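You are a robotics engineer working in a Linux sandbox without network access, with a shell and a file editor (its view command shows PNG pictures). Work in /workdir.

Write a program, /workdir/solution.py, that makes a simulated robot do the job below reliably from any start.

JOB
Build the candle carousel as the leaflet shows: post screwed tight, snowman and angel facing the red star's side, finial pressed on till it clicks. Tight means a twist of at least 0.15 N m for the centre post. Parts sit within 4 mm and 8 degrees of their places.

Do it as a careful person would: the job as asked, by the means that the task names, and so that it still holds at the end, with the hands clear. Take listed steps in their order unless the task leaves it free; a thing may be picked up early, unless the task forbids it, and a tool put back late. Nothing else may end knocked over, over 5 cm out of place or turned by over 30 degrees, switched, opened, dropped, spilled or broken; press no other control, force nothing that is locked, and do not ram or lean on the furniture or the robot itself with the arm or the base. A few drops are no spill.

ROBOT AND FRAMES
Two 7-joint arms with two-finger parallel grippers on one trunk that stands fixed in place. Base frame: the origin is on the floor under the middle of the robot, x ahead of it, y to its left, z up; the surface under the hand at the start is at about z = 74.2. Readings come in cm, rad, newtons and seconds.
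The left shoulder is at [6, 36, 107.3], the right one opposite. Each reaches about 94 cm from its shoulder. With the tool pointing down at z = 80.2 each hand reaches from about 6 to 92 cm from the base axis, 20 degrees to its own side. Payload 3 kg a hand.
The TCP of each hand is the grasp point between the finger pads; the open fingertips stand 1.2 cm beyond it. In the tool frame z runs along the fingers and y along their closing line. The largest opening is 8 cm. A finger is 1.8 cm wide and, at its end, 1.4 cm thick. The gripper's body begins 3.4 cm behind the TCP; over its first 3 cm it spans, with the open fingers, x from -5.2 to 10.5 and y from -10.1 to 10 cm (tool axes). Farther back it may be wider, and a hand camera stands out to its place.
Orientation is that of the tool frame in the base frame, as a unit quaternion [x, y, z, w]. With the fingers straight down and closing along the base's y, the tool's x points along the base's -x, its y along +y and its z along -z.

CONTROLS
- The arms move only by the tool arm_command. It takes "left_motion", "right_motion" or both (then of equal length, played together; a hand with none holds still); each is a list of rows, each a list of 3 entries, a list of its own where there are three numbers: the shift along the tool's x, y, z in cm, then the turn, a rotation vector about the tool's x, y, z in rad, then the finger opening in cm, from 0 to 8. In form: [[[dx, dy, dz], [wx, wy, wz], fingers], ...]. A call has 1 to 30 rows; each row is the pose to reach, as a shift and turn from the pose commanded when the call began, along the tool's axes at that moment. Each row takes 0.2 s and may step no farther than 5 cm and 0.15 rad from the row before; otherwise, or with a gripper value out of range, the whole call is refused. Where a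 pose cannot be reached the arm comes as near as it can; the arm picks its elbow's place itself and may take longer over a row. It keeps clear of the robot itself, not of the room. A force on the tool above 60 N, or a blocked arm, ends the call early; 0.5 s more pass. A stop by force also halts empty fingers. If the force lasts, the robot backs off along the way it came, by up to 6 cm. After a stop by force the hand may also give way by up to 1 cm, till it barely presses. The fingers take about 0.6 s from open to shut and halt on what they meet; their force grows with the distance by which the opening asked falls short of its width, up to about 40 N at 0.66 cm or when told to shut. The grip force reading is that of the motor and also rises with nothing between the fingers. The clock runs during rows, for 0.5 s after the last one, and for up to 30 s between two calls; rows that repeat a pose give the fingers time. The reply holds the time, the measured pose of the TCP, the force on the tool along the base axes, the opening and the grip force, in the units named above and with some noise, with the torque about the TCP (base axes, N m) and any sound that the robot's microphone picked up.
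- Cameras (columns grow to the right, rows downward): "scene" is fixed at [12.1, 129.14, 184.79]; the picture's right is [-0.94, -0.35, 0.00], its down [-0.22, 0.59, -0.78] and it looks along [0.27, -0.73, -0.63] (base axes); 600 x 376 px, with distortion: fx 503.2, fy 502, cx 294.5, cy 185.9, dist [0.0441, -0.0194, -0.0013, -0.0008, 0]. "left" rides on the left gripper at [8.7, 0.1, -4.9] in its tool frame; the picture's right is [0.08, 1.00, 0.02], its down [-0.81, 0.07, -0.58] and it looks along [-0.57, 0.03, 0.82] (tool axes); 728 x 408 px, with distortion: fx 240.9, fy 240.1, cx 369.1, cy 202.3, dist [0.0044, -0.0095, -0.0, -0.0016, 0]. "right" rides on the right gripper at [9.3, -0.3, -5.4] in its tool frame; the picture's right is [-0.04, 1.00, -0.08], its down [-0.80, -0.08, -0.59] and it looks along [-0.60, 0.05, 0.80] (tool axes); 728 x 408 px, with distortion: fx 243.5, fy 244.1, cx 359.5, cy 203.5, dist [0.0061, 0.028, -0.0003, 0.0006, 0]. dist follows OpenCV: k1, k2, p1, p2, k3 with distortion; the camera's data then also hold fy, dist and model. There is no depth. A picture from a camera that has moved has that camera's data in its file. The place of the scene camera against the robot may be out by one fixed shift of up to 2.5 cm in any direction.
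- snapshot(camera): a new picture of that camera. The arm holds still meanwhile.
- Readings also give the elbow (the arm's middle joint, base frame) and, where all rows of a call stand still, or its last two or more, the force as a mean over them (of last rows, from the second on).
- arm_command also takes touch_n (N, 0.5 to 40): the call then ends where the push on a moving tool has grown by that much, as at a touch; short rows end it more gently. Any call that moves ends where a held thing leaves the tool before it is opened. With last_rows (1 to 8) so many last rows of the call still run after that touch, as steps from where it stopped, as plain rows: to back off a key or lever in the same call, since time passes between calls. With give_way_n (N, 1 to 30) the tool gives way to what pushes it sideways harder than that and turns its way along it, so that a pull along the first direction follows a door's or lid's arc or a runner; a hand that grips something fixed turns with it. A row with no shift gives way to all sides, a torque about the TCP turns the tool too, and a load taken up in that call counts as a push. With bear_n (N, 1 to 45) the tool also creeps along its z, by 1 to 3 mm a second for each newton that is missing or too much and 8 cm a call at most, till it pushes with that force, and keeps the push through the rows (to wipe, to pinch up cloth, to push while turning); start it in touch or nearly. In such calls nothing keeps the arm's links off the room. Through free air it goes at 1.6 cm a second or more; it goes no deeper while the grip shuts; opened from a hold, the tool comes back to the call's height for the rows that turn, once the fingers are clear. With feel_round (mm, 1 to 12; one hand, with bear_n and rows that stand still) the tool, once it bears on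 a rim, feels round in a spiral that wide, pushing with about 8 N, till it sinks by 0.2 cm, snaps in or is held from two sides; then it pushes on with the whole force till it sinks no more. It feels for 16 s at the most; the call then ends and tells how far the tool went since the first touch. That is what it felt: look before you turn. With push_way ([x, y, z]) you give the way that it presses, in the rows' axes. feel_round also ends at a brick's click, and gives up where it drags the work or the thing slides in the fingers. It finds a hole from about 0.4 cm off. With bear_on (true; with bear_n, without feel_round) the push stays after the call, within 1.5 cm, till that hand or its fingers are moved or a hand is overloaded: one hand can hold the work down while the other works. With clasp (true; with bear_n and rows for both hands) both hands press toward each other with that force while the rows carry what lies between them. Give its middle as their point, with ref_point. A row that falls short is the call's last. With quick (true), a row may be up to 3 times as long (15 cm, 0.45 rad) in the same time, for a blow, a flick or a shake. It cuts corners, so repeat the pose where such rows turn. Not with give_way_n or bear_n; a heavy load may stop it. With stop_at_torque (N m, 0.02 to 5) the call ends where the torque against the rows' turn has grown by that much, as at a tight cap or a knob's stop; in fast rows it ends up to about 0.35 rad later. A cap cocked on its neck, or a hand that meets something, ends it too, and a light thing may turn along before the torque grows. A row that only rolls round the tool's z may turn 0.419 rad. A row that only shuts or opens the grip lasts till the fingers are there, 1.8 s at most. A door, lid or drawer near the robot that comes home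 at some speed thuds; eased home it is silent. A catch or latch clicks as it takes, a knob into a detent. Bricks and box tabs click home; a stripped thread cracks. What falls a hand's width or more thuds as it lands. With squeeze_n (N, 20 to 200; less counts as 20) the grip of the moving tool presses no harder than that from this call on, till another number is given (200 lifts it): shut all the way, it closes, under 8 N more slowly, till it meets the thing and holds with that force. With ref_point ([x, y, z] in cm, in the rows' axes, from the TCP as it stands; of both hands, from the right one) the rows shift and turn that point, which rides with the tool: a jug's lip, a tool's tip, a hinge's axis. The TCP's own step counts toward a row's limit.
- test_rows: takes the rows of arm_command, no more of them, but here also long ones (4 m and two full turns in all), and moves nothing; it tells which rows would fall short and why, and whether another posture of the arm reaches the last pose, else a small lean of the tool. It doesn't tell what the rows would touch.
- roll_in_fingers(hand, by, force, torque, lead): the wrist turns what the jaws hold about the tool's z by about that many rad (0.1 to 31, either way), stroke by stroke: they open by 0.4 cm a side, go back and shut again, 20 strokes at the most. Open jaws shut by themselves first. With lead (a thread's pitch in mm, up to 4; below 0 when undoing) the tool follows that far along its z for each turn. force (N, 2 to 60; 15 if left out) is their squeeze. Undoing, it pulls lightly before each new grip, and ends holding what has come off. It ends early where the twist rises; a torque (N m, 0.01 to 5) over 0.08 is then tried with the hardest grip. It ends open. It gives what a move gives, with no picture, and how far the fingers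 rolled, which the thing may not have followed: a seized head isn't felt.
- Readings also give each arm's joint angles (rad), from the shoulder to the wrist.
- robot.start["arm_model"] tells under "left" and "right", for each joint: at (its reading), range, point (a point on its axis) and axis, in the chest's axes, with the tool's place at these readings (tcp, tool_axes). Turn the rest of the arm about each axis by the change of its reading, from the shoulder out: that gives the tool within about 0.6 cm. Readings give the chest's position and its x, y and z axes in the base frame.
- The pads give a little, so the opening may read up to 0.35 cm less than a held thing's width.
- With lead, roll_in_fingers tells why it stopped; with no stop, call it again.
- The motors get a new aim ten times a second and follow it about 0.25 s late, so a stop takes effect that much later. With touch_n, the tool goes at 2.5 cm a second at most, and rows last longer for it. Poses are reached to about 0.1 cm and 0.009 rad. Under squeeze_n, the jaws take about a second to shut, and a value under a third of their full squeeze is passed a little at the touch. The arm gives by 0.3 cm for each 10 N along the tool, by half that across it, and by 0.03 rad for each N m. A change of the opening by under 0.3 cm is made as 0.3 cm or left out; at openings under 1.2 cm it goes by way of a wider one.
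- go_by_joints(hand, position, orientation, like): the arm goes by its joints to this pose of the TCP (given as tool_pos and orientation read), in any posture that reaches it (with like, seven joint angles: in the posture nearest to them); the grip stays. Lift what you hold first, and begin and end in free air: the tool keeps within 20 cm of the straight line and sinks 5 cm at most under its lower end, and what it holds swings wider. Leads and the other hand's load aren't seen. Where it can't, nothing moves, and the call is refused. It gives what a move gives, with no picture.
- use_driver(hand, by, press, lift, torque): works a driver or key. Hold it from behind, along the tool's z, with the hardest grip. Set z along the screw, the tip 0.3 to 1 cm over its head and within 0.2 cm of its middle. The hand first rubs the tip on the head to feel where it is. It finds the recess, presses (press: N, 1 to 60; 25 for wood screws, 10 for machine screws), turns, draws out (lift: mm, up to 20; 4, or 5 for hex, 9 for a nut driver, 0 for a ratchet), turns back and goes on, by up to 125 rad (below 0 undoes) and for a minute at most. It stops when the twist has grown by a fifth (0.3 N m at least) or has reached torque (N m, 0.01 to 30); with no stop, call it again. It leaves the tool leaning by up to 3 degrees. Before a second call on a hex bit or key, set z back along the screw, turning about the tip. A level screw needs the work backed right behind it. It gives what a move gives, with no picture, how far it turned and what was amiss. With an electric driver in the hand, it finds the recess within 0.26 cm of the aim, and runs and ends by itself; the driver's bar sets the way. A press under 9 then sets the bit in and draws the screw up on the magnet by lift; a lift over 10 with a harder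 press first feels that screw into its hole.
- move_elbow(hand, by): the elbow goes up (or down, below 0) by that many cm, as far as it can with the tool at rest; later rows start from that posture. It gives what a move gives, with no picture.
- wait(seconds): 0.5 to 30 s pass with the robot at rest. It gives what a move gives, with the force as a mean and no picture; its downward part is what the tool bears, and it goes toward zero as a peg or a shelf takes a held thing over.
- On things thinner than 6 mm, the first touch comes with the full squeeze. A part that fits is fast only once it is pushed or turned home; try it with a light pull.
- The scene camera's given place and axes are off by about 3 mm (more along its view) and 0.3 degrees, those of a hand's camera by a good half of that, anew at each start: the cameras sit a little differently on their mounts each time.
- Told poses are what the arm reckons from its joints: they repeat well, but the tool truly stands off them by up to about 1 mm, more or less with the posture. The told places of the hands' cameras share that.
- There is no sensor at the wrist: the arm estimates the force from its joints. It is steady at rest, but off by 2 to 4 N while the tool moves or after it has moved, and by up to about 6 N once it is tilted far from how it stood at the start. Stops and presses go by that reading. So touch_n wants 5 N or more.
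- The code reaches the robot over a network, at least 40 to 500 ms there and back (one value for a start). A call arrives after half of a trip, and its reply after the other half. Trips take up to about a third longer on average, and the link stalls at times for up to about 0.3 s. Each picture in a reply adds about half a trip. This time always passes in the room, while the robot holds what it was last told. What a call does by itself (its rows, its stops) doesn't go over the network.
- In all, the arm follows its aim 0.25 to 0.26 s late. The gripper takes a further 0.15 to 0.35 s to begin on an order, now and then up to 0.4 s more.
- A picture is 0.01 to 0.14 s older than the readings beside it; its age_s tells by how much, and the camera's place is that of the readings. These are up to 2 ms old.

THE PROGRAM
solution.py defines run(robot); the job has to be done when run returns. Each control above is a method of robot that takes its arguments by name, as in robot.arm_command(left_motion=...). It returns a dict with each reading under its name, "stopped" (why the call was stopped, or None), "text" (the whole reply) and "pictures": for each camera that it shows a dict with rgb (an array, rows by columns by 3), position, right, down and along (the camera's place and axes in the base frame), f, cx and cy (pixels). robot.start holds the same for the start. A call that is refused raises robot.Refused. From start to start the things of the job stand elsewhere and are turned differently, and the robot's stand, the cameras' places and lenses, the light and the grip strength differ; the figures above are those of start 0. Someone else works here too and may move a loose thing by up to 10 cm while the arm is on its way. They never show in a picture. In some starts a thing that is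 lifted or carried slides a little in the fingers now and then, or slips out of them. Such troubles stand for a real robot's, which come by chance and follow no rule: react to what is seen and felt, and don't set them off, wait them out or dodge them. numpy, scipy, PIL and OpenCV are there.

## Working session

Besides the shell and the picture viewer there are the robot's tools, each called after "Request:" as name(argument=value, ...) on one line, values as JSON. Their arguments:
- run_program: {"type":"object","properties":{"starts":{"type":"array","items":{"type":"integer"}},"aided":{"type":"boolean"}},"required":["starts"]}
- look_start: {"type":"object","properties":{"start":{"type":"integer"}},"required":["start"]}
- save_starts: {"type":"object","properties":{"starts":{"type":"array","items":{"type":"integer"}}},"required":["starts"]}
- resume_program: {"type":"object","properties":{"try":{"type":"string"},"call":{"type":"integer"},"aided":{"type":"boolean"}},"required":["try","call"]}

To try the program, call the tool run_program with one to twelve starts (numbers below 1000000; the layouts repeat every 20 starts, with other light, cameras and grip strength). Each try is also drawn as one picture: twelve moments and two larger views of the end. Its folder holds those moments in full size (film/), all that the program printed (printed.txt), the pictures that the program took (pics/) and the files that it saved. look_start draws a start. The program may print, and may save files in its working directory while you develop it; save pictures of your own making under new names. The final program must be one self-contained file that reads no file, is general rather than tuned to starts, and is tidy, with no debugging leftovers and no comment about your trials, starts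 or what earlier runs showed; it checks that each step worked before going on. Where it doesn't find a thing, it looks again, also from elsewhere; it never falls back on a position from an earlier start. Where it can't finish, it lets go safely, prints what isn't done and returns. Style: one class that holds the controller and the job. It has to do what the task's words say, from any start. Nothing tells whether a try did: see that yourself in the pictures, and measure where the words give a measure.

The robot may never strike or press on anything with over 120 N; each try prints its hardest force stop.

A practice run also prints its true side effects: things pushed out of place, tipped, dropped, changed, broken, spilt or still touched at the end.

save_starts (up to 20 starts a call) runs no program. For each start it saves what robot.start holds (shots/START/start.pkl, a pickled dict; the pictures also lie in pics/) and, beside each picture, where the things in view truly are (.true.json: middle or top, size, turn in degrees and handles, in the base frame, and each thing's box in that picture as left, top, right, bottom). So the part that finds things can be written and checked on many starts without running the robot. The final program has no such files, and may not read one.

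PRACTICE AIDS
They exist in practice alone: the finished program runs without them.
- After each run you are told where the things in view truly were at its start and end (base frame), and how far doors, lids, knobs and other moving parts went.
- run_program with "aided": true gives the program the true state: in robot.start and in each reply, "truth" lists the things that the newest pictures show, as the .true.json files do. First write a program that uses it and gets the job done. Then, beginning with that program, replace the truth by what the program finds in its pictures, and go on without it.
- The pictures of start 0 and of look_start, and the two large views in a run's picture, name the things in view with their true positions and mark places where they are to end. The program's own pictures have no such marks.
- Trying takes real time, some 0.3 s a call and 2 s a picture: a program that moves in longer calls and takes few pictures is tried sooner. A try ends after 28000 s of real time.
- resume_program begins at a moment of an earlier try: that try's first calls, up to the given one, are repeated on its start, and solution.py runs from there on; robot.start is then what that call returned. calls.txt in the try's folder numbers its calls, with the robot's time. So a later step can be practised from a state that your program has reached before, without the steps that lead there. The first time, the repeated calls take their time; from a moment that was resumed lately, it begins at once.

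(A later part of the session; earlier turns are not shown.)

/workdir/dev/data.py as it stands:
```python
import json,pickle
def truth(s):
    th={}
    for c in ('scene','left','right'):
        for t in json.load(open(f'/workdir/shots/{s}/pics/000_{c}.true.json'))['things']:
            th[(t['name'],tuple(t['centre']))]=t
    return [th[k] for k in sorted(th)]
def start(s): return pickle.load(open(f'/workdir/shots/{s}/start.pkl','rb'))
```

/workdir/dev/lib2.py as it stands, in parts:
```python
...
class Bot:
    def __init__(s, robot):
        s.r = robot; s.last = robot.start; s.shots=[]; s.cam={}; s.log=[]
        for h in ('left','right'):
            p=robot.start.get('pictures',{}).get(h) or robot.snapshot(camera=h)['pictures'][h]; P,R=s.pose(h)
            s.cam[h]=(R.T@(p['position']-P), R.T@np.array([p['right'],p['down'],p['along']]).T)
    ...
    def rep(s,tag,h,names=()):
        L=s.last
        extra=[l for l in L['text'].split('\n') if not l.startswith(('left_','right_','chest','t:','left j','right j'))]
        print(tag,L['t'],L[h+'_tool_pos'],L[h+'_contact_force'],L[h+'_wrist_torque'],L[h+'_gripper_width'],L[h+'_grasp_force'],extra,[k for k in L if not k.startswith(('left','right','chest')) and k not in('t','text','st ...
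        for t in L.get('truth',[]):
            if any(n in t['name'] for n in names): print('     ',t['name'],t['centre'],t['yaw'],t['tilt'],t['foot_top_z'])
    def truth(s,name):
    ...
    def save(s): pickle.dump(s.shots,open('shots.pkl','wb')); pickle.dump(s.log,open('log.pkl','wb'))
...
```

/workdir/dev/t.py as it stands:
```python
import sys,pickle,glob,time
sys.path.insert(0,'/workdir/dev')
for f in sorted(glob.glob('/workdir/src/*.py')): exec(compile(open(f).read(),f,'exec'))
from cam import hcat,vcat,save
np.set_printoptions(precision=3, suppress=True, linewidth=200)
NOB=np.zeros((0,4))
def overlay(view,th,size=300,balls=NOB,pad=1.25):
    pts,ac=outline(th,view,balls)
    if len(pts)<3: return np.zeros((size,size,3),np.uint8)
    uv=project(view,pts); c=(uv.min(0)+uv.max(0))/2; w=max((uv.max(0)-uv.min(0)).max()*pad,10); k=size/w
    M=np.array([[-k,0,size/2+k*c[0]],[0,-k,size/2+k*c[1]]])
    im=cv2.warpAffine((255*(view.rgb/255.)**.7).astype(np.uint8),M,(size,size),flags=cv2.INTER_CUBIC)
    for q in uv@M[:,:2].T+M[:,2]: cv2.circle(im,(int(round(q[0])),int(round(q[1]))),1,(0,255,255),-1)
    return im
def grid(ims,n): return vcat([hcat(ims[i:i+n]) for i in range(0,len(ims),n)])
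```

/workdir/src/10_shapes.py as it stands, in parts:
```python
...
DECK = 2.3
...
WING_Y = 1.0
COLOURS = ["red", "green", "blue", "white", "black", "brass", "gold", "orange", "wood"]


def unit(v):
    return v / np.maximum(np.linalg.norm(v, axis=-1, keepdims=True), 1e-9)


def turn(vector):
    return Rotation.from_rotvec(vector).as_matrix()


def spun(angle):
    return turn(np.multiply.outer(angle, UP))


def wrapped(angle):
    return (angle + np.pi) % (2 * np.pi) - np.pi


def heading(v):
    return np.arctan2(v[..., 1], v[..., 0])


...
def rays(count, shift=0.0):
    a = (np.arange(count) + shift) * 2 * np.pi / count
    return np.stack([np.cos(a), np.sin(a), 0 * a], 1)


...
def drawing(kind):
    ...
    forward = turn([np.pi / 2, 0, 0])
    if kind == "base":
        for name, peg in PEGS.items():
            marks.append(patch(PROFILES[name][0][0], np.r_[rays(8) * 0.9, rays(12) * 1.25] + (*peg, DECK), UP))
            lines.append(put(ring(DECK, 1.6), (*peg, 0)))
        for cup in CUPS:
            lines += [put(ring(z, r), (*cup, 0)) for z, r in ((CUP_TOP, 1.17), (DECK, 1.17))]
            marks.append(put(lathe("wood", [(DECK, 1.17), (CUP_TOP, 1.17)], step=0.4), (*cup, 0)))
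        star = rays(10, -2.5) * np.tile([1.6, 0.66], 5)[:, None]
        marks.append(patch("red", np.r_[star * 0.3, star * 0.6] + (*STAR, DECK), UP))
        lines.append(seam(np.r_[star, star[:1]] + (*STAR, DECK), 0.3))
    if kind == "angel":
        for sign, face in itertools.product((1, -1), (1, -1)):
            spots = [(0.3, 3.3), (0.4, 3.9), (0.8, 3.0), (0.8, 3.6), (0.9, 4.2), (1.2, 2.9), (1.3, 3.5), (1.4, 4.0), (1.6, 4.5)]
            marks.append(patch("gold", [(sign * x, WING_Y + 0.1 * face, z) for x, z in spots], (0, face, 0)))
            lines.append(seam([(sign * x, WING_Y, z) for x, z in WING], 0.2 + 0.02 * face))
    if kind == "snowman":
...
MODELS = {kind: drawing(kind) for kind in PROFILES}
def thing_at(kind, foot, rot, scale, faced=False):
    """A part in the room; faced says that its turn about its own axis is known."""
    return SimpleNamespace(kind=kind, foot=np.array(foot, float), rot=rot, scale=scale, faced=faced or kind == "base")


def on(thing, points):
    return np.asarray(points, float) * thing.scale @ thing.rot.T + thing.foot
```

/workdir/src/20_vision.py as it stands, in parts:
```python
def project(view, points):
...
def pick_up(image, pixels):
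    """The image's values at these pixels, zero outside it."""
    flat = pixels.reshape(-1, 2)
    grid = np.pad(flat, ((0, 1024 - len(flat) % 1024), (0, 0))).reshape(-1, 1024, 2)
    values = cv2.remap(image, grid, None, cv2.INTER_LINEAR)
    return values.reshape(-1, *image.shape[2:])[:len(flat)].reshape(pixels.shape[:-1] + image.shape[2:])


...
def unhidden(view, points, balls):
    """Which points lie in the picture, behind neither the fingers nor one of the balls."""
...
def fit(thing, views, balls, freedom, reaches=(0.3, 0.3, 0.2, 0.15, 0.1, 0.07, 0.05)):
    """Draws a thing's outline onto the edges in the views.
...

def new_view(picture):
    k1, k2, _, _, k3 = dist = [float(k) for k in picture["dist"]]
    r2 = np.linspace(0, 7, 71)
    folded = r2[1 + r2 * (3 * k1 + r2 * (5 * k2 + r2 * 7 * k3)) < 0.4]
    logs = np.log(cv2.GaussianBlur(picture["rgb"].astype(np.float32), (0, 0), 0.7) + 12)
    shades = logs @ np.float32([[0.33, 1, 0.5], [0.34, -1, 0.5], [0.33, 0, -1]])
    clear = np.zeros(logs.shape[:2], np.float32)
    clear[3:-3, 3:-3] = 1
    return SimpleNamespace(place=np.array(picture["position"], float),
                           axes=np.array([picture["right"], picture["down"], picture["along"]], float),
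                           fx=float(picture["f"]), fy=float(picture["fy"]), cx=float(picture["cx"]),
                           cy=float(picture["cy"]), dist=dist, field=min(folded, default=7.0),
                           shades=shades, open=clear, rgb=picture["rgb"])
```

View /tmp/a.png

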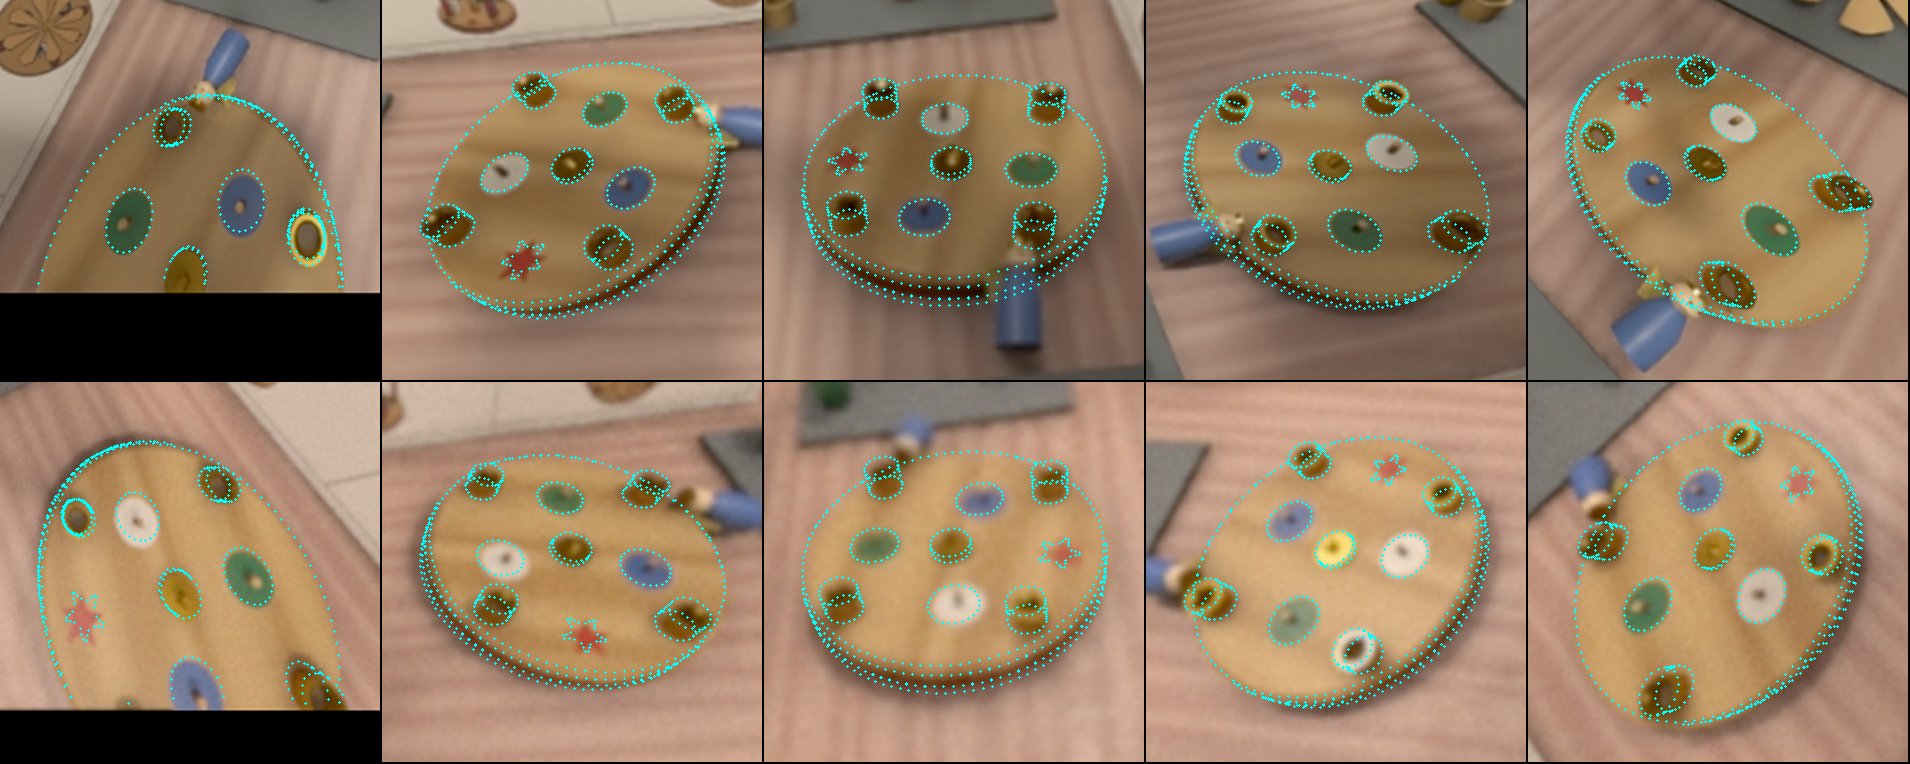

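```bash
cd /workdir && sed -i 's/rays(10, -2.5)/rays(10, 2.5)/' src/10_shapes.py && cat > /tmp/b.py <<'E'
exec(open('/workdir/dev/t.py').read())
import data
D=[]
for st in range(40):
    T=data.truth(st); S=data.start(st)
    b=[t for t in T if 'base' in t['name']]
    if not b: continue
    t=b[0]; s=t['size'][0]/20.1
    for h in ('left','right'):
        v=new_view(S['pictures'][h]); rgb=cv2.GaussianBlur(v.rgb.astype(np.float32),(0,0),.7)
        th=thing_at('base',[*t['centre'][:2],t['foot_top_z'][0]],spun(np.radians(t['yaw'])),s)
        if not unhidden(v,on(th,rays(8)*8+UP*2.3),NOB).all(): continue
        th=fit(th,[v],NOB,np.diag([.3,.3,0,0,0,.02,0]))
        d={}; m=MODELS['base'].marks
        g=lambda X:np.median(pick_up(rgb,project(v,X)),0)
        for c in ('red','green','blue','white'): d['d'+c]=g(on(th,m[m[:,6]==COLOURS.index(c),:3]))
        d['wood']=g(on(th,np.r_[rays(20)*2.7,rays(30)*9]+UP*2.3))
        d['table']=g(th.foot+[-18,0,0]+rays(30)*5)
        for x in T:
            k=x['name'].split()[-1].replace('wheel','fan')
            if k=='board':
                X=np.array([*x['centre'][:2],x['foot_top_z'][0]+.9])+np.r_[rays(20)*6,rays(20)*4]
                if unhidden(v,X,NOB).all() and 'candle' in x['name']: d['board']=g(X)
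            if k=='finial':
                X=np.array(x['centre'])+rays(12)*.4
                if unhidden(v,X,NOB).all(): d['finial']=g(X)
            elif k in MODELS and k!='base' and x['tilt']<3:
                p=thing_at(k,[*x['centre'][:2],x['foot_top_z'][0]],np.eye(3),s); sk=MODELS[k].skin
                if not unhidden(v,on(p,sk[:,:3]),NOB).all() or np.linalg.norm(p.foot-v.place)>50: continue
                p=fit(p,[v],NOB,np.diag([.3,.3,0,0,0,0,0]))
                f=(unit(v.place-on(p,sk[:,:3]))*sk[:,3:6]).sum(1)
                for c in set(sk[:,6]):
                    mm=(sk[:,6]==c); mm&=f>0.6*f[mm].max()
                    if mm.any() and f[mm].max()>.3: d[k+COLOURS[int(c)]]=g(on(p,sk[mm,:3]))
        D.append((st,h,d))
pickle.dump(D,open('/tmp/col.pkl','wb'))
keys=['wood','dwhite','dred','dgreen','dblue','table','board','candlered','postred','fanred','treegreen','angelblue','snowmanwhite','snowmanblack','finial','postwood','postbrass']
im=np.zeros((len(keys)*24,len(D)*22+120,3),np.uint8)
for i,k in enumerate(keys):
    cv2.putText(im,k,(0,i*24+16),0,.45,(255,255,255))
    for j,(st,h,d) in enumerate(D):
        if k in d: im[i*24:i*24+23,120+j*22:141+j*22]=d[k]
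save('/tmp/a.png',im)
M=np.array([[0.33, 1, 0.5], [0.34, -1, 0.5], [0.33, 0, -1]])
L=lambda c:np.log(c+12)@M
for k in keys:
    o='%-13s'%k
    for ref in (None,'wood','dwhite'):
        a=np.array([L(d[k])-(L(d[ref]) if ref else 0) for _,_,d in D if k in d]); o+=' | '+' '.join('%5.2f±%.2f'%(x,y) for x,y in zip(np.median(a,0),1.48*np.median(abs(a-np.median(a,0)),0)))
    print(o,len(a))
E
python /tmp/b.py
```

```text
wood          |  4.75±0.15  0.29±0.07  0.59±0.12 |  0.00±0.00  0.00±0.00  0.00±0.00 | -0.49±0.05  0.21±0.03  0.42±0.08 74
dwhite        |  5.25±0.12  0.09±0.05  0.17±0.06 |  0.49±0.05 -0.21±0.03 -0.42±0.08 |  0.00±0.00  0.00±0.00  0.00±0.00 74
dred          |  4.26±0.24  0.97±0.23  0.67±0.32 | -0.52±0.14  0.67±0.15  0.08±0.22 | -1.01±0.16  0.88±0.18  0.49±0.31 74
dgreen        |  4.35±0.09 -0.25±0.09  0.32±0.09 | -0.42±0.11 -0.55±0.12 -0.25±0.11 | -0.92±0.08 -0.34±0.10  0.16±0.07 74
dblue         |  4.43±0.20 -0.13±0.07 -0.30±0.08 | -0.31±0.10 -0.41±0.10 -0.88±0.14 | -0.79±0.13 -0.21±0.08 -0.45±0.07 74
table         |  4.70±0.19  0.24±0.10  0.44±0.17 | -0.05±0.16 -0.05±0.08 -0.16±0.17 | -0.54±0.21  0.16±0.07  0.26±0.15 74
board         |  4.27±0.19  0.05±0.06  0.12±0.08 | -0.44±0.17 -0.23±0.05 -0.45±0.09 | -0.95±0.18 -0.04±0.03 -0.06±0.05 73
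candlered     |  3.97±0.16  1.01±0.14  0.84±0.33 | -0.77±0.21  0.71±0.11  0.23±0.29 | -1.27±0.20  0.93±0.11  0.67±0.38 37
postred       |  4.05±0.14  1.04±0.14  0.71±0.33 | -0.71±0.23  0.77±0.10  0.15±0.35 | -1.22±0.18  0.97±0.13  0.58±0.37 39
fanred        |  4.00±0.17  0.85±0.15  0.70±0.29 | -0.81±0.20  0.60±0.11  0.25±0.35 | -1.28±0.16  0.79±0.12  0.57±0.32 36
treegreen     |  3.97±0.23 -0.35±0.08  0.30±0.07 | -0.77±0.26 -0.61±0.10 -0.29±0.13 | -1.30±0.29 -0.43±0.09  0.14±0.06 34
angelblue     |  4.08±0.30  0.02±0.24 -0.00±0.29 | -0.68±0.24 -0.29±0.21 -0.70±0.38 | -1.23±0.33 -0.07±0.23 -0.17±0.40 29
snowmanwhite  |  4.77±0.18  0.14±0.04  0.22±0.08 |  0.03±0.26 -0.16±0.05 -0.36±0.10 | -0.45±0.27  0.05±0.03  0.06±0.05 30
snowmanblack  |  3.54±0.12  0.14±0.04  0.19±0.04 | -1.19±0.14 -0.17±0.06 -0.42±0.11 | -1.71±0.16  0.04±0.04  0.02±0.05 30
finial        |  4.39±0.27  0.26±0.07  1.00±0.28 | -0.39±0.30 -0.01±0.08  0.40±0.27 | -0.86±0.28  0.19±0.07  0.80±0.29 52
postwood      |  4.45±0.10  0.35±0.03  0.68±0.16 | -0.33±0.17  0.06±0.07  0.08±0.11 | -0.84±0.15  0.26±0.04  0.50±0.08 24
postbrass     |  4.05±0.15  0.48±0.07  1.14±0.35 | -0.73±0.17  0.21±0.09  0.56±0.31 | -1.22±0.18  0.41±0.06  0.97±0.30 32
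```

View /tmp/a.png

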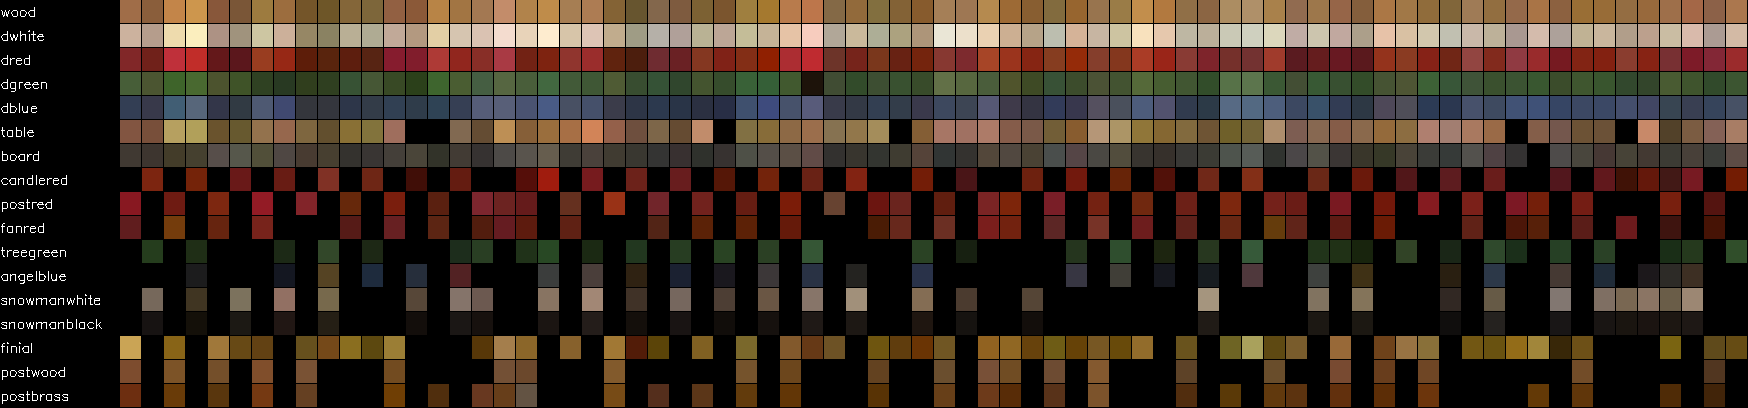

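```bash
cd /workdir && cat > /tmp/c.py <<'E'
exec(open('/workdir/dev/t.py').read())
import data
A=[]
for st in range(40):
    S=data.start(st)
    for h in SIDE:
        p=S['pictures'][h]; R=Rotation.from_quat(S[h+'_orientation']).as_matrix(); P=np.array(S[h+'_tool_pos'])
        A.append([*(R.T@(p['position']-P)),*(R.T@p['along']),p['f'],*p['dist'][:2],*p['rgb'].shape[:2],*P[[0,2]],abs(P[1])])
A=np.array(A); print(np.percentile(A,[0,10,50,90,100],axis=0))
print(S['left_orientation'],S['pictures']['left']['along'].tolist(),S['pictures']['left']['position'].tolist(),S['left_tool_pos'])
E
python /tmp/c.py
```

```text
[[  8.11   -0.523  -5.607  -0.623  -0.07    0.78  159.4    -0.035  -0.026 408.    728.     44.01   98.32   11.01 ]
 [  8.396  -0.421  -5.513  -0.601  -0.052   0.797 176.52   -0.028  -0.014 408.    728.     48.797  99.649  14.815]
 [  8.71   -0.06   -5.215  -0.545  -0.008   0.837 208.4     0.002  -0.001 408.    728.     55.79  104.21   23.375]
 [  9.141   0.533  -4.971  -0.501   0.061   0.865 263.47    0.034   0.018 408.    728.     63.989 108.374  31.743]
 [  9.34    0.65   -4.86   -0.488   0.071   0.871 295.7     0.04    0.028 408.    728.     68.36  109.74   39.77 ]]
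[0.0, 1.0, 0.001, 0.0] [0.5597, 0.0684, -0.8259] [47.58, 16.88, 110.1] [55.76, 17.4, 105.13]
```

```bash
cd /workdir && cat > src/15_arm.py <<'E'


def hand_boxes(opening, lens):
    """The hand as boxes in the tool frame (low corner, high corner); the first six are the fingers."""
    w, (x, y, z) = opening / 2, lens
    finger = [((-0.9, w, -0.6), (0.9, w + 1.45, 1.2)), ((-1.0, w + 0.25, -1.8), (1.0, w + 2.1, -0.6)),
              ((-1.05, w + 0.6, -3.4), (1.05, w + 2.7, -1.8))]
    mirrored = [((a[0], -b[1], a[2]), (b[0], -a[1], b[2])) for a, b in finger]
    body = [((-2.3, -10.3, -7), (2.3, 10.3, -3.4)), ((-3.2, -10.3, -11), (3.2, 10.3, -7)),
            ((-5.3, -1.9, -8.3), (0, 1.9, -4.2)), ((x - 1.7, y - 1.9, z - 3.3), (x + 2.5, y + 1.9, z + 0.8)),
            ((2, -1.3, -10.4), (x, 1.3, -6)), ((-9.5, -4.6, -16), (4.6, 4.6, -10.7))]
    return np.array(finger + mirrored + body)


def corners(boxes):
    picks = np.array(list(itertools.product((0, 1), repeat=3)))
    return boxes[:, picks, [0, 1, 2]]


def box_gaps(points, boxes):
    """The distance from each point to the nearest box, below zero inside."""
    best = np.full(points.shape[:-1], np.inf, np.float32)
    xyz = np.ascontiguousarray(np.moveaxis(points, -1, 0), np.float32)
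    for low, high in boxes.astype(np.float32):
        x, y, z = (np.abs(xyz[k] - (low[k] + high[k]) / 2) - (high[k] - low[k]) / 2 for k in range(3))
        outside = np.sqrt(np.maximum(x, 0) ** 2 + np.maximum(y, 0) ** 2 + np.maximum(z, 0) ** 2)
        best = np.minimum(best, outside + np.minimum(np.maximum(np.maximum(x, y), z), 0))
    return best


def new_arm(start, hand):
    model, chest, origin = start["arm_model"][hand], np.array(start["chest axes"]), np.array(start["chest position"])
    return SimpleNamespace(side=SIDE[hand], at=np.array(model["at"]), limits=np.array(model["range"]).T,
                           points=model["point"] @ chest + origin, axes=unit(model["axis"] @ chest),
                           tcp=model["tcp"] @ chest + origin, rot=(model["tool_axes"] @ chest).T)


def forward(arm, angles):
    """For rows of joint angles: the tool's places and rotations, and the joints' places and axes."""
    rot, shift = np.tile(np.eye(3), (len(angles), 1, 1)), np.zeros((len(angles), 3))
    points, axes = [], []
    for point, axis, change in zip(arm.points, arm.axes, (angles - arm.at).T):
        points.append(rot @ point + shift)
        axes.append(rot @ axis)
        rot = rot @ turn(np.outer(change, axis))
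        shift = points[-1] - rot @ point
    return rot @ arm.tcp + shift, rot @ arm.rot, np.stack(points, 1), np.stack(axes, 1)


def postures(arm, places, rots):
    """Elbow-up joint angles for these tool poses, and their room to the joint limits (below zero: out of reach)."""
    azimuth = heading(places - 20.7 * rots[:, :, 2] - arm.points[0])
    twist = np.arctan2(-rots[:, 1, 0] - rots[:, 0, 1], rots[:, 1, 1] - rots[:, 0, 0])
    angles = np.tile([0, 0.2, 0, 2.0, 0, 0.9, 0], (len(places), 1))
    angles[:, 0] = -arm.side * azimuth
    angles[:, 6] = wrapped(arm.side * (twist - azimuth) + np.pi / 4) - np.pi / 4
    low, high = arm.limits
    for remaining in range(40, 0, -1):
        place, rot, points, axes = forward(arm, angles)
        slope = np.concatenate([np.cross(axes, place[:, None] - points) / 30, axes], 2)
        error = np.c_[(places - place) / 30, Rotation.from_matrix(rots @ rot.transpose(0, 2, 1)).as_rotvec()]
        wish = 0.8 * ((low + 0.5 - angles).clip(0) - (angles - high + 0.5).clip(0)) - angles * [0, 0, 0.25, 0, 0.03, 0, 0]
        wish *= remaining > 6
        rest = error - np.einsum("nj,njk->nk", wish, slope)
        step = wish + (slope @ np.linalg.solve(slope.transpose(0, 2, 1) @ slope + 1e-3 * np.eye(6), rest[..., None]))[..., 0]
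        angles = angles + step / np.maximum(1, np.abs(step).max(1, keepdims=True) / 0.3)
        angles[:, 3] = angles[:, 3].clip(0.6)
    room = np.minimum(angles - low, high - angles).min(1)
    return angles, np.where(np.linalg.norm(error, axis=1) < 0.003, room, -1)


def link_balls(arm, angles):
    """Balls (x, y, z, radius) round the wrist, forearm and elbow, for rows of joint angles."""
    place, rot, points, axes = forward(arm, angles)
    wrist, elbow, back = points[:, 5], points[:, 3], -rot[:, :, 2]
    forearm, sideways = axes[:, 4] * arm.side, axes[:, 5]
    balls = [(place + 19 * back, 5.2), (place + 24 * back, 5.2), ((wrist + points[:, 6]) / 2, 6), (wrist, 6.3)]
    balls += [(wrist + along * forearm + aside * sideways, 6) for along in (0, 7, 14) for aside in (-6, 6)]
    balls += [(wrist + 21 * forearm, 7.5), (wrist + 29 * forearm, 7.5), (elbow, 11)]
    return np.stack([np.c_[centre, np.full(len(angles), radius)] for centre, radius in balls], 1)
E
cat > /tmp/c.py <<'E'
exec(open('/workdir/dev/t.py').read())
import data
ims=[]
for st in (1,3,7,9,12,14):
    S=data.start(st); v=new_view(S['pictures']['scene']); im=v.rgb.copy()
    for h in SIDE:
        p=S['pictures'][h]; R=Rotation.from_quat(S[h+'_orientation']).as_matrix(); P=np.array(S[h+'_tool_pos'])
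        for c in corners(hand_boxes(8,R.T@(p['position']-P))):
            uv=project(v,c@R.T+P)
            if uv[:,0].min()>-90: cv2.polylines(im,[cv2.convexHull(uv.astype(np.int32))],True,(255,0,0),1)
        for b in link_balls(new_arm(S,h),np.array([S[h+'_joint angles']]))[0]:
            uv=project(v,b[None,:3])[0]; cv2.circle(im,tuple(map(int,uv)),int(b[3]*v.fx/((b[:3]-v.place)@v.axes[2])),(0,160,255),1)
    ims.append(im)
save('/tmp/a.png',grid(ims,3))
E
python /tmp/c.py
```

```text
(no output)
```

View /tmp/a.png

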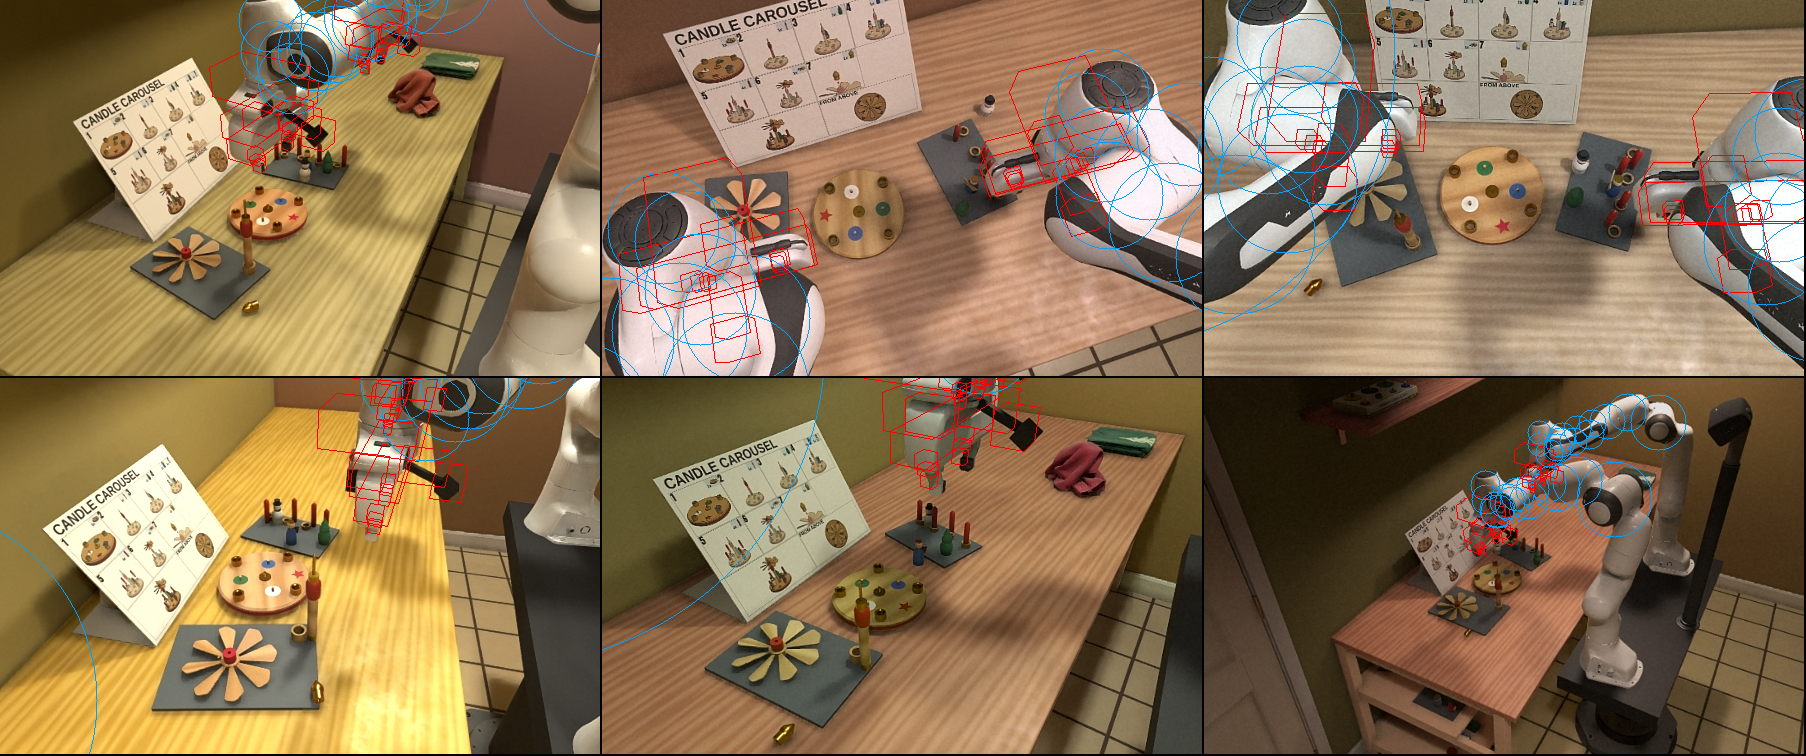

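```bash
cd /workdir && sed -i 's/((-9.5, -4.6, -16), (4.6, 4.6, -10.7))/((-4.6, -9.6, -16), (4.6, 9.6, -10.7))/' src/15_arm.py && python - <<'E'
import re
s=open('/workdir/src/10_shapes.py').read()
s=s.replace('''COLOURS = ["red", "green", "blue", "white", "black", "brass", "gold", "orange", "wood"]
''','''# Colours as log brightness against the table, log red-to-green and log yellow-to-blue, in white light.
PALETTE = {"red": (-0.65, 0.85, 0.55), "green": (-0.7, -0.4, 0.15), "blue": (-0.65, -0.18, -0.38),
           "white": (0.1, 0.03, 0.04), "black": (-1.25, 0.04, 0.02), "brass": (-0.4, 0.24, 0.85),
           "wood": (-0.1, 0.23, 0.45), "board": (-0.5, -0.04, -0.06), "table": (0, 0.16, 0.26),
           "shadow": (-0.55, 0.16, 0.26)}
COLOURS = list(PALETTE)
''').replace('"gold"','"brass"').replace('"orange"','"red"')
open('/workdir/src/10_shapes.py','w').write(s)
s=open('/workdir/src/20_vision.py').read()
s=s[:s.index('def new_view')]+'''def new_view(picture, hand, tool_place, tool_rot, opening):
    """A hand camera's picture, with its log colours and a mask of what the hand itself doesn't cover."""
    k1, k2, _, _, k3 = dist = [float(k) for k in picture["dist"]]
    r2 = np.linspace(0, 7, 71)
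    folded = r2[1 + r2 * (3 * k1 + r2 * (5 * k2 + r2 * 7 * k3)) < 0.4]
    logs = np.log(cv2.GaussianBlur(picture["rgb"].astype(np.float32), (0, 0), 0.7) + 12)
    view = SimpleNamespace(hand=hand, place=np.array(picture["position"], float),
                           axes=np.array([picture["right"], picture["down"], picture["along"]], float),
                           fx=float(picture["f"]), fy=float(picture["fy"]), cx=float(picture["cx"]),
                           cy=float(picture["cy"]), dist=dist, field=min(folded, default=7.0),
                           shades=logs @ np.float32([[0.33, 1, 0.5], [0.34, -1, 0.5], [0.33, 0, -1]]),
                           open=np.zeros(logs.shape[:2], np.float32))
    view.rgb = picture["rgb"]  # DEV
    view.open[3:-3, 3:-3] = 1
    boxes = hand_boxes(opening, (view.place - tool_place) @ tool_rot)[:7] + [[(-0.15,) * 3, (0.15,) * 3]]
    for box in corners(boxes):
        border = np.linspace(box[:, None], box, 9).reshape(-1, 3)
        pixels = project(view, border @ tool_rot.T + tool_place)
        cv2.fillConvexPoly(view.open, cv2.convexHull(pixels[pixels[:, 0] != -99].astype(np.int32)), 0)
    return view


def shades_at(view, points):
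    return pick_up(view.shades, project(view, points[unhidden(view, points, [])]))


def classify(view, palette, table_points):
    """Gives each pixel its shares of the palette's colours."""
    table = shades_at(view, table_points)
    view.level = np.percentile(table[:, 0] if len(table) > 20 else view.shades[..., 0], 60)
    weights = np.float32([1 / 0.33, 1 / 0.085, 1 / 0.11])
    centres = ((palette + (view.level, 0, 0)) * weights).astype(np.float32)
    likeness = (view.shades * weights) @ centres.T - (centres ** 2).sum(1) / 2
    shares = np.exp(likeness - likeness.max(2, keepdims=True))
    view.shares = (255 * shares / shares.sum(2, keepdims=True)).astype(np.uint8)


def learnt_palette(views, base):
    """The palette as one camera shows it, from the base's paint and the table round it."""
    def shade(points):
        return np.median(np.vstack([shades_at(view, on(base, points)) - (view.level, 0, 0) for view in views]), 0)

    marks = MODELS["base"].marks
    red, green, blue, white = (shade(marks[marks[:, 6] == k, :3]) for k in range(4))
    wood = shade(np.r_[rays(20) * 2.6, rays(30) * 9.3] + DECK * UP)
    table = shade((np.r_[rays(20) * 4, rays(30) * 8] - (22, 0, 0)) @ base.rot)
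    hues = {"red": 0.9 * red + 0.1 * white, "green": green, "blue": 0.75 * blue + 0.25 * white, "wood": wood,
            "brass": wood + (0, 0, 0.33 + max(0, table[2] - wood[2])), "table": table, "shadow": table}
    palette = np.array(list(PALETTE.values())) + (wood[0] - 0.05, *white[1:])
    for name, hue in hues.items():
        palette[COLOURS.index(name), 1:] = hue[1:]
    palette[-2:, 0] = 0, -0.55
    return palette


def share_at(view, points, colours):
    """How much of the given colours the view shows at these points, and whether it shows them at all."""
    u, v = np.moveaxis(project(view, points) + 0.5, -1, 0)
    u, v = u.clip(0, view.open.shape[1] - 1).astype(int), v.clip(0, view.open.shape[0] - 1).astype(int)
    return view.shares[v, u, colours] * view.open[v, u] / 255, view.open[v, u]


def mean_share(views, points, colour):
    total, count = np.sum([share_at(view, points, COLOURS.index(colour)) for view in views], 0)
    return total / (count + 0.25 * np.sqrt(len(views)))


def lattice(xs, ys, zs):
    return np.stack(np.meshgrid(xs, ys, zs, indexing="ij"), -1).astype(np.float32)
'''
open('/workdir/src/20_vision.py','w').write(s)
E
cat >> dev/t.py <<'E'
def survey(run):
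    S=pickle.load(open(f'/workdir/runs/{run}/shots.pkl','rb')); V=[]; T={}
    for s in S:
        h,p=list(s['pictures'].items())[0]; st=s['state']
        V.append(new_view(p,h,np.array(st[h+'_tool_pos']),Rotation.from_quat(st[h+'_orientation']).as_matrix(),st[h+'_gripper_width']))
        for t in s['truth']:
            k=t['name'].split()[-1].replace('wheel','fan'); k=t['name'] if k=='board' else k
            T[(k,tuple(np.round(t['centre'][:2])) if k=='candle' else 0)]=t
    t=T['base',0]
    th=thing_at('base',[*t['centre'][:2],t['foot_top_z'][0]],spun(np.radians(t['yaw'])),t['size'][0]/20.1)
    th=fit(th,V,NOB,np.diag([1,1,1,0,0,.1,.05]))
    tp=lattice(np.arange(38,80,3),np.arange(-45,56,3),[th.foot[2]]).reshape(-1,3)
    for v in V: classify(v,np.array(list(PALETTE.values()))+(0,.09,.17),tp)
    for h in SIDE:
        pal=learnt_palette([v for v in V if v.hand==h],th)
        for v in V:
            if v.hand==h: classify(v,pal,tp)
    return V,th,T
SHOW=np.array([(255,0,0),(0,200,0),(0,80,255),(255,255,255),(0,0,0),(255,230,0),(170,110,50),(90,110,120),(200,160,160),(140,110,110)])
def classes(v): return (v.shares/255.@SHOW*(0.4+.6*v.open[...,None])).astype(np.uint8)[::-1,::-1]
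E
cat > /tmp/a.py <<'E'
exec(open('/workdir/dev/t.py').read())
ims=[]
for st in (20,22,25,28,33,37):
    V,b,T=survey(f'011_start{st}')
    for i in (3,8): ims+=[cv2.resize(x,None,fx=.68,fy=.68,interpolation=cv2.INTER_AREA) for x in (V[i].rgb[::-1,::-1],classes(V[i]))]
save('/tmp/a.png',grid(ims,4))
E
time python /tmp/a.py
```

```text
real	0m6.835s
user	0m6.434s
sys	0m0.433s
```

View /tmp/a.png

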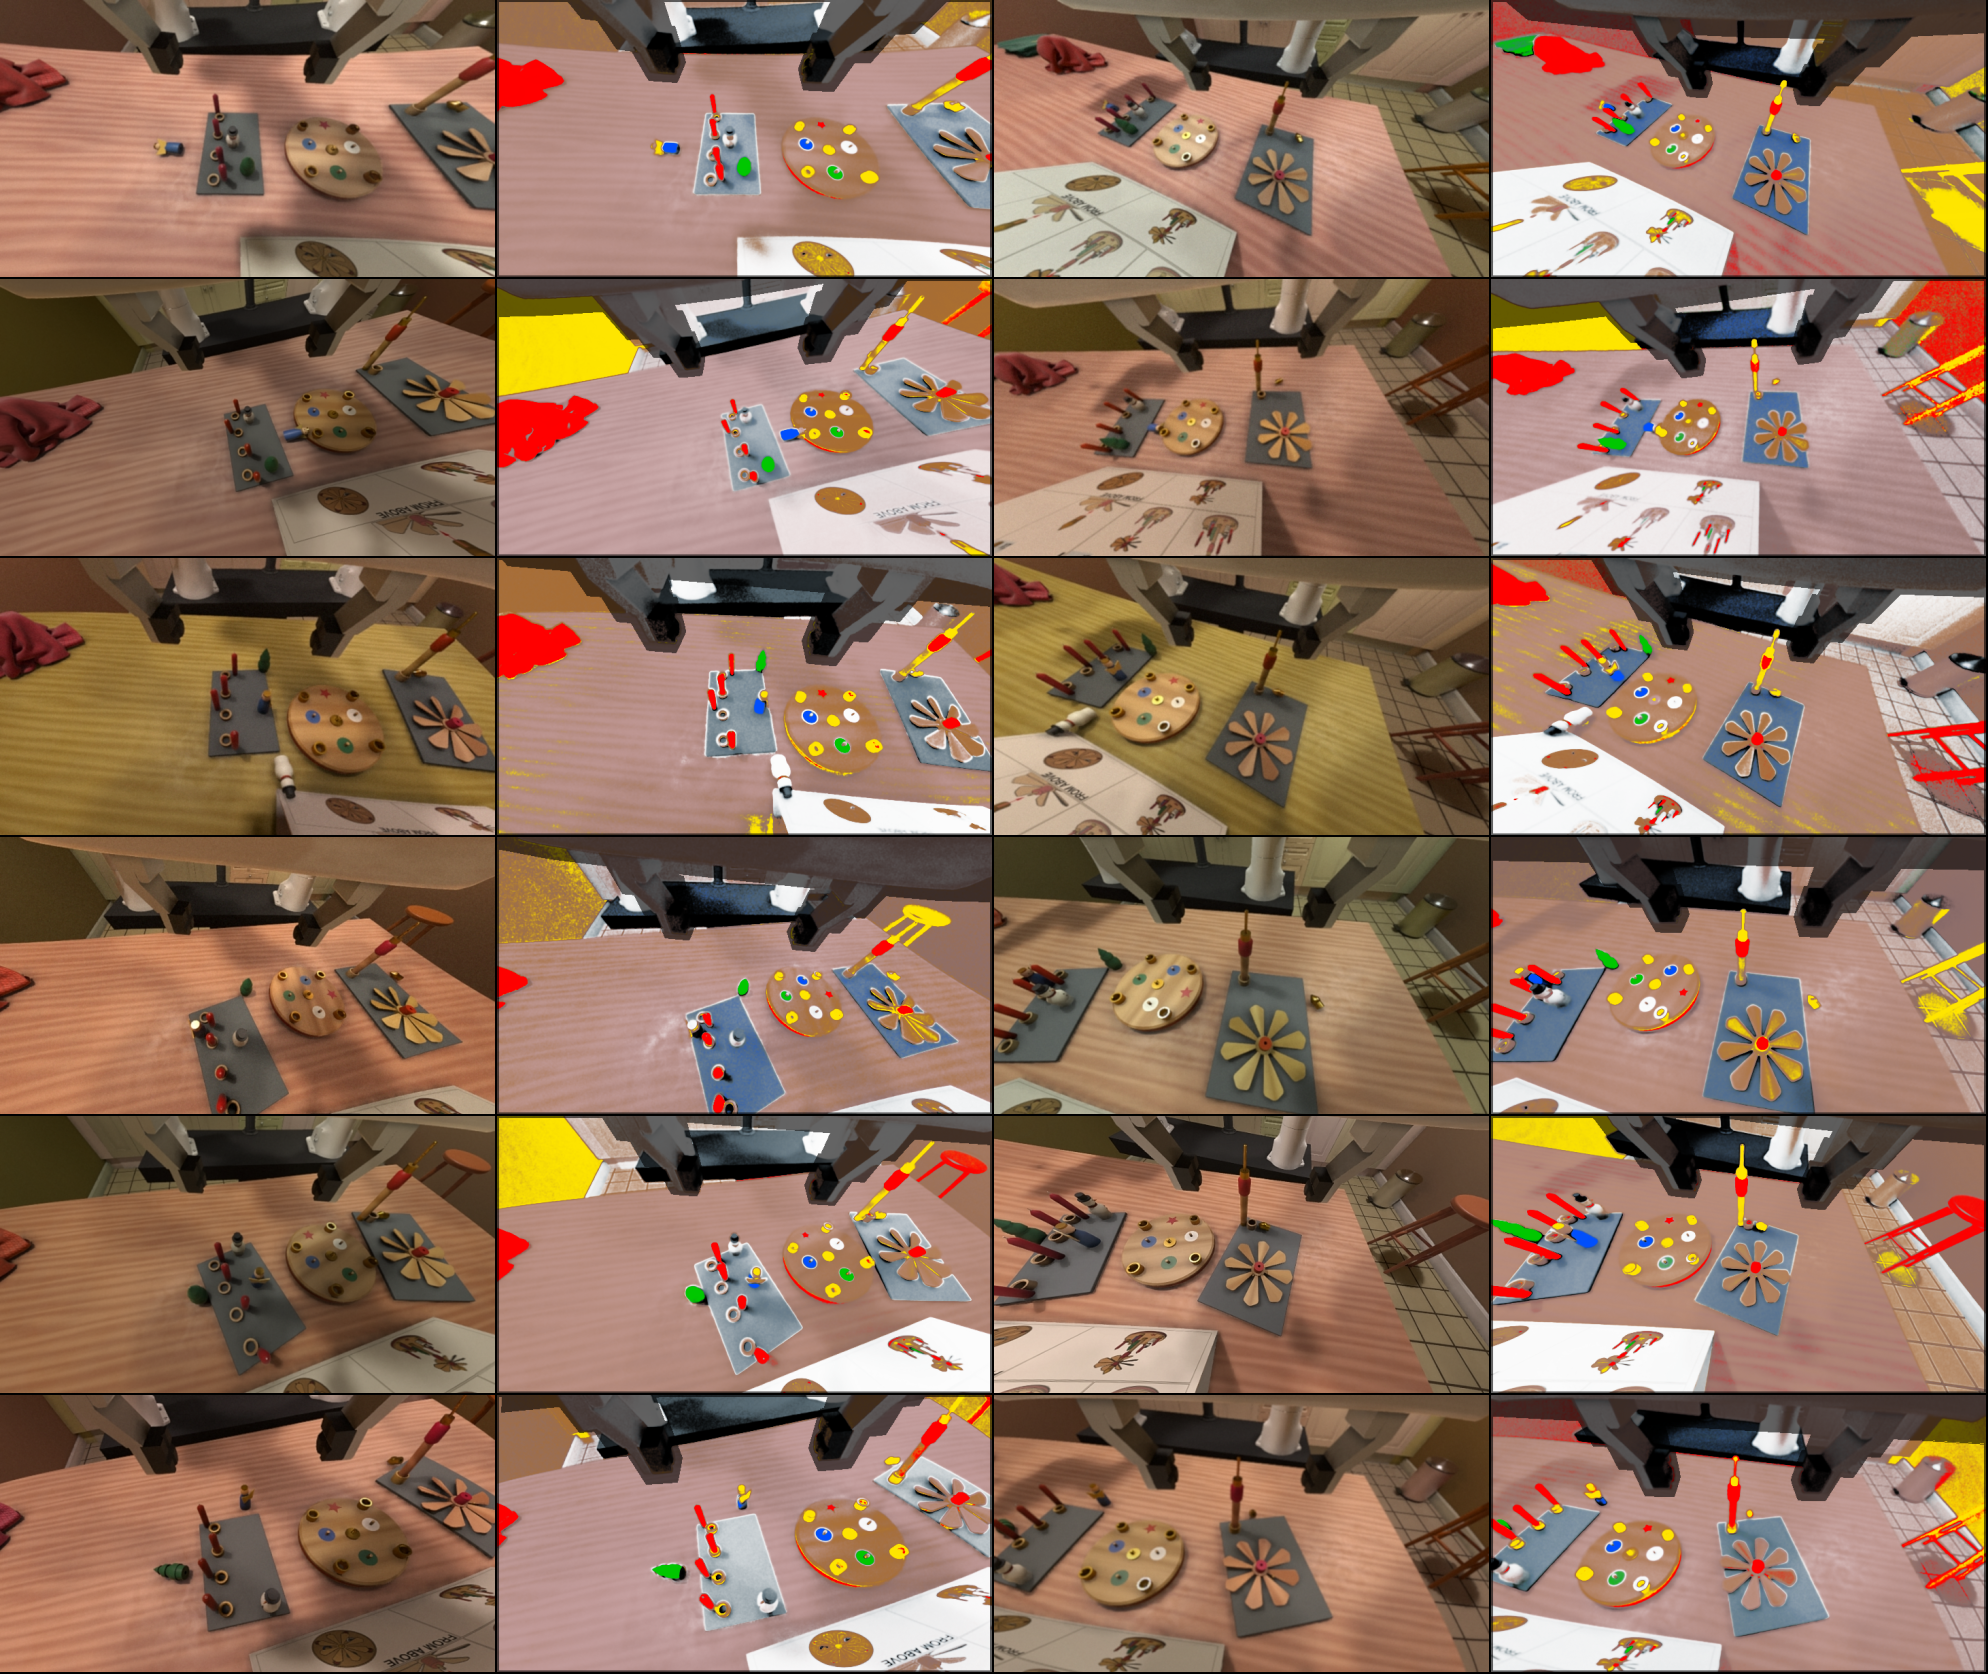

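```bash
cd /workdir && cat > /tmp/a.py <<'E'
exec(open('/workdir/dev/t.py').read())
np.set_printoptions(precision=2)
for st in (20,22,28,37):
    V,b,T=survey(f'011_start{st}')
    tp=lattice(np.arange(38,80,3),np.arange(-45,56,3),[b.foot[2]]).reshape(-1,3)
    m=MODELS['base'].marks
    for v in V[::2]:
        t=T['candle board' if v.hand=='right' else 'fan board',0]; X=np.array([*t['centre'][:2],b.foot[2]+.9])+np.r_[rays(20)*6,rays(20)*4]-[5*(v.hand=='left'),0,0]
        print(st,v.hand,*[np.median(shades_at(v,P),0)-[v.level,0,0] for P in (tp,on(b,m[m[:,6]==3,:3]),X)])
E
time python /tmp/a.py
```

```text
20 right [-0.04  0.3   0.31] [nan nan nan] [-0.51 -0.    0.05]
20 right [-0.06  0.29  0.31] [0.11 0.07 0.14] [-0.69 -0.    0.05]
20 right [-0.04  0.29  0.3 ] [0.13 0.05 0.13] [-0.54 -0.    0.05]
20 left [-0.03  0.28  0.3 ] [0.39 0.02 0.07] [-0.73 -0.01  0.05]
20 left [-0.05  0.29  0.3 ] [0.46 0.01 0.04] [-0.49 -0.06 -0.02]
22 right [-0.04  0.27  0.32] [nan nan nan] [-0.45  0.02  0.09]
22 right [-0.05  0.27  0.33] [-0.04  0.13  0.26] [-0.55  0.02  0.09]
22 right [-0.03  0.27  0.32] [0.33 0.08 0.18] [-0.39  0.02  0.09]
22 left [-0.04  0.32  0.37] [0.32 0.15 0.25] [-0.46  0.07  0.12]
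22 left [-0.04  0.31  0.36] [0.4  0.13 0.21] [-0.44  0.07  0.12]
28 right [-0.03  0.38  0.49] [0.06 0.16 0.25] [-0.55  0.06  0.12]
28 right [-0.05  0.37  0.48] [0.32 0.17 0.26] [-0.49  0.12  0.18]
28 right [-0.04  0.36  0.47] [0.49 0.13 0.22] [nan nan nan]
28 left [-0.03  0.22  0.4 ] [0.43 0.03 0.14] [-0.47 -0.04  0.04]
28 left [-0.05  0.21  0.39] [0.55 0.   0.1 ] [-0.31 -0.05  0.02]
37 right [-0.04  0.36  0.4 ] [nan nan nan] [-0.43  0.1   0.12]
37 right [-0.06  0.35  0.4 ] [0.07 0.15 0.2 ] [-0.49  0.1   0.11]
37 right [-0.06  0.35  0.4 ] [0.24 0.14 0.17] [-0.34  0.1   0.13]
37 left [-0.05  0.32  0.42] [0.3  0.13 0.23] [-0.43  0.05  0.11]
37 left [-0.07  0.31  0.4 ] [0.38 0.08 0.15] [-0.38  0.05  0.11]
numpy/_core/fromnumeric.py:3860: RuntimeWarning: Mean of empty slice.
  return _methods._mean(a, axis=axis, dtype=dtype,
numpy/_core/_methods.py:136: RuntimeWarning: invalid value encountered in divide
  ret = um.true_divide(

real	0m4.613s
user	0m4.284s
sys	0m0.483s
```

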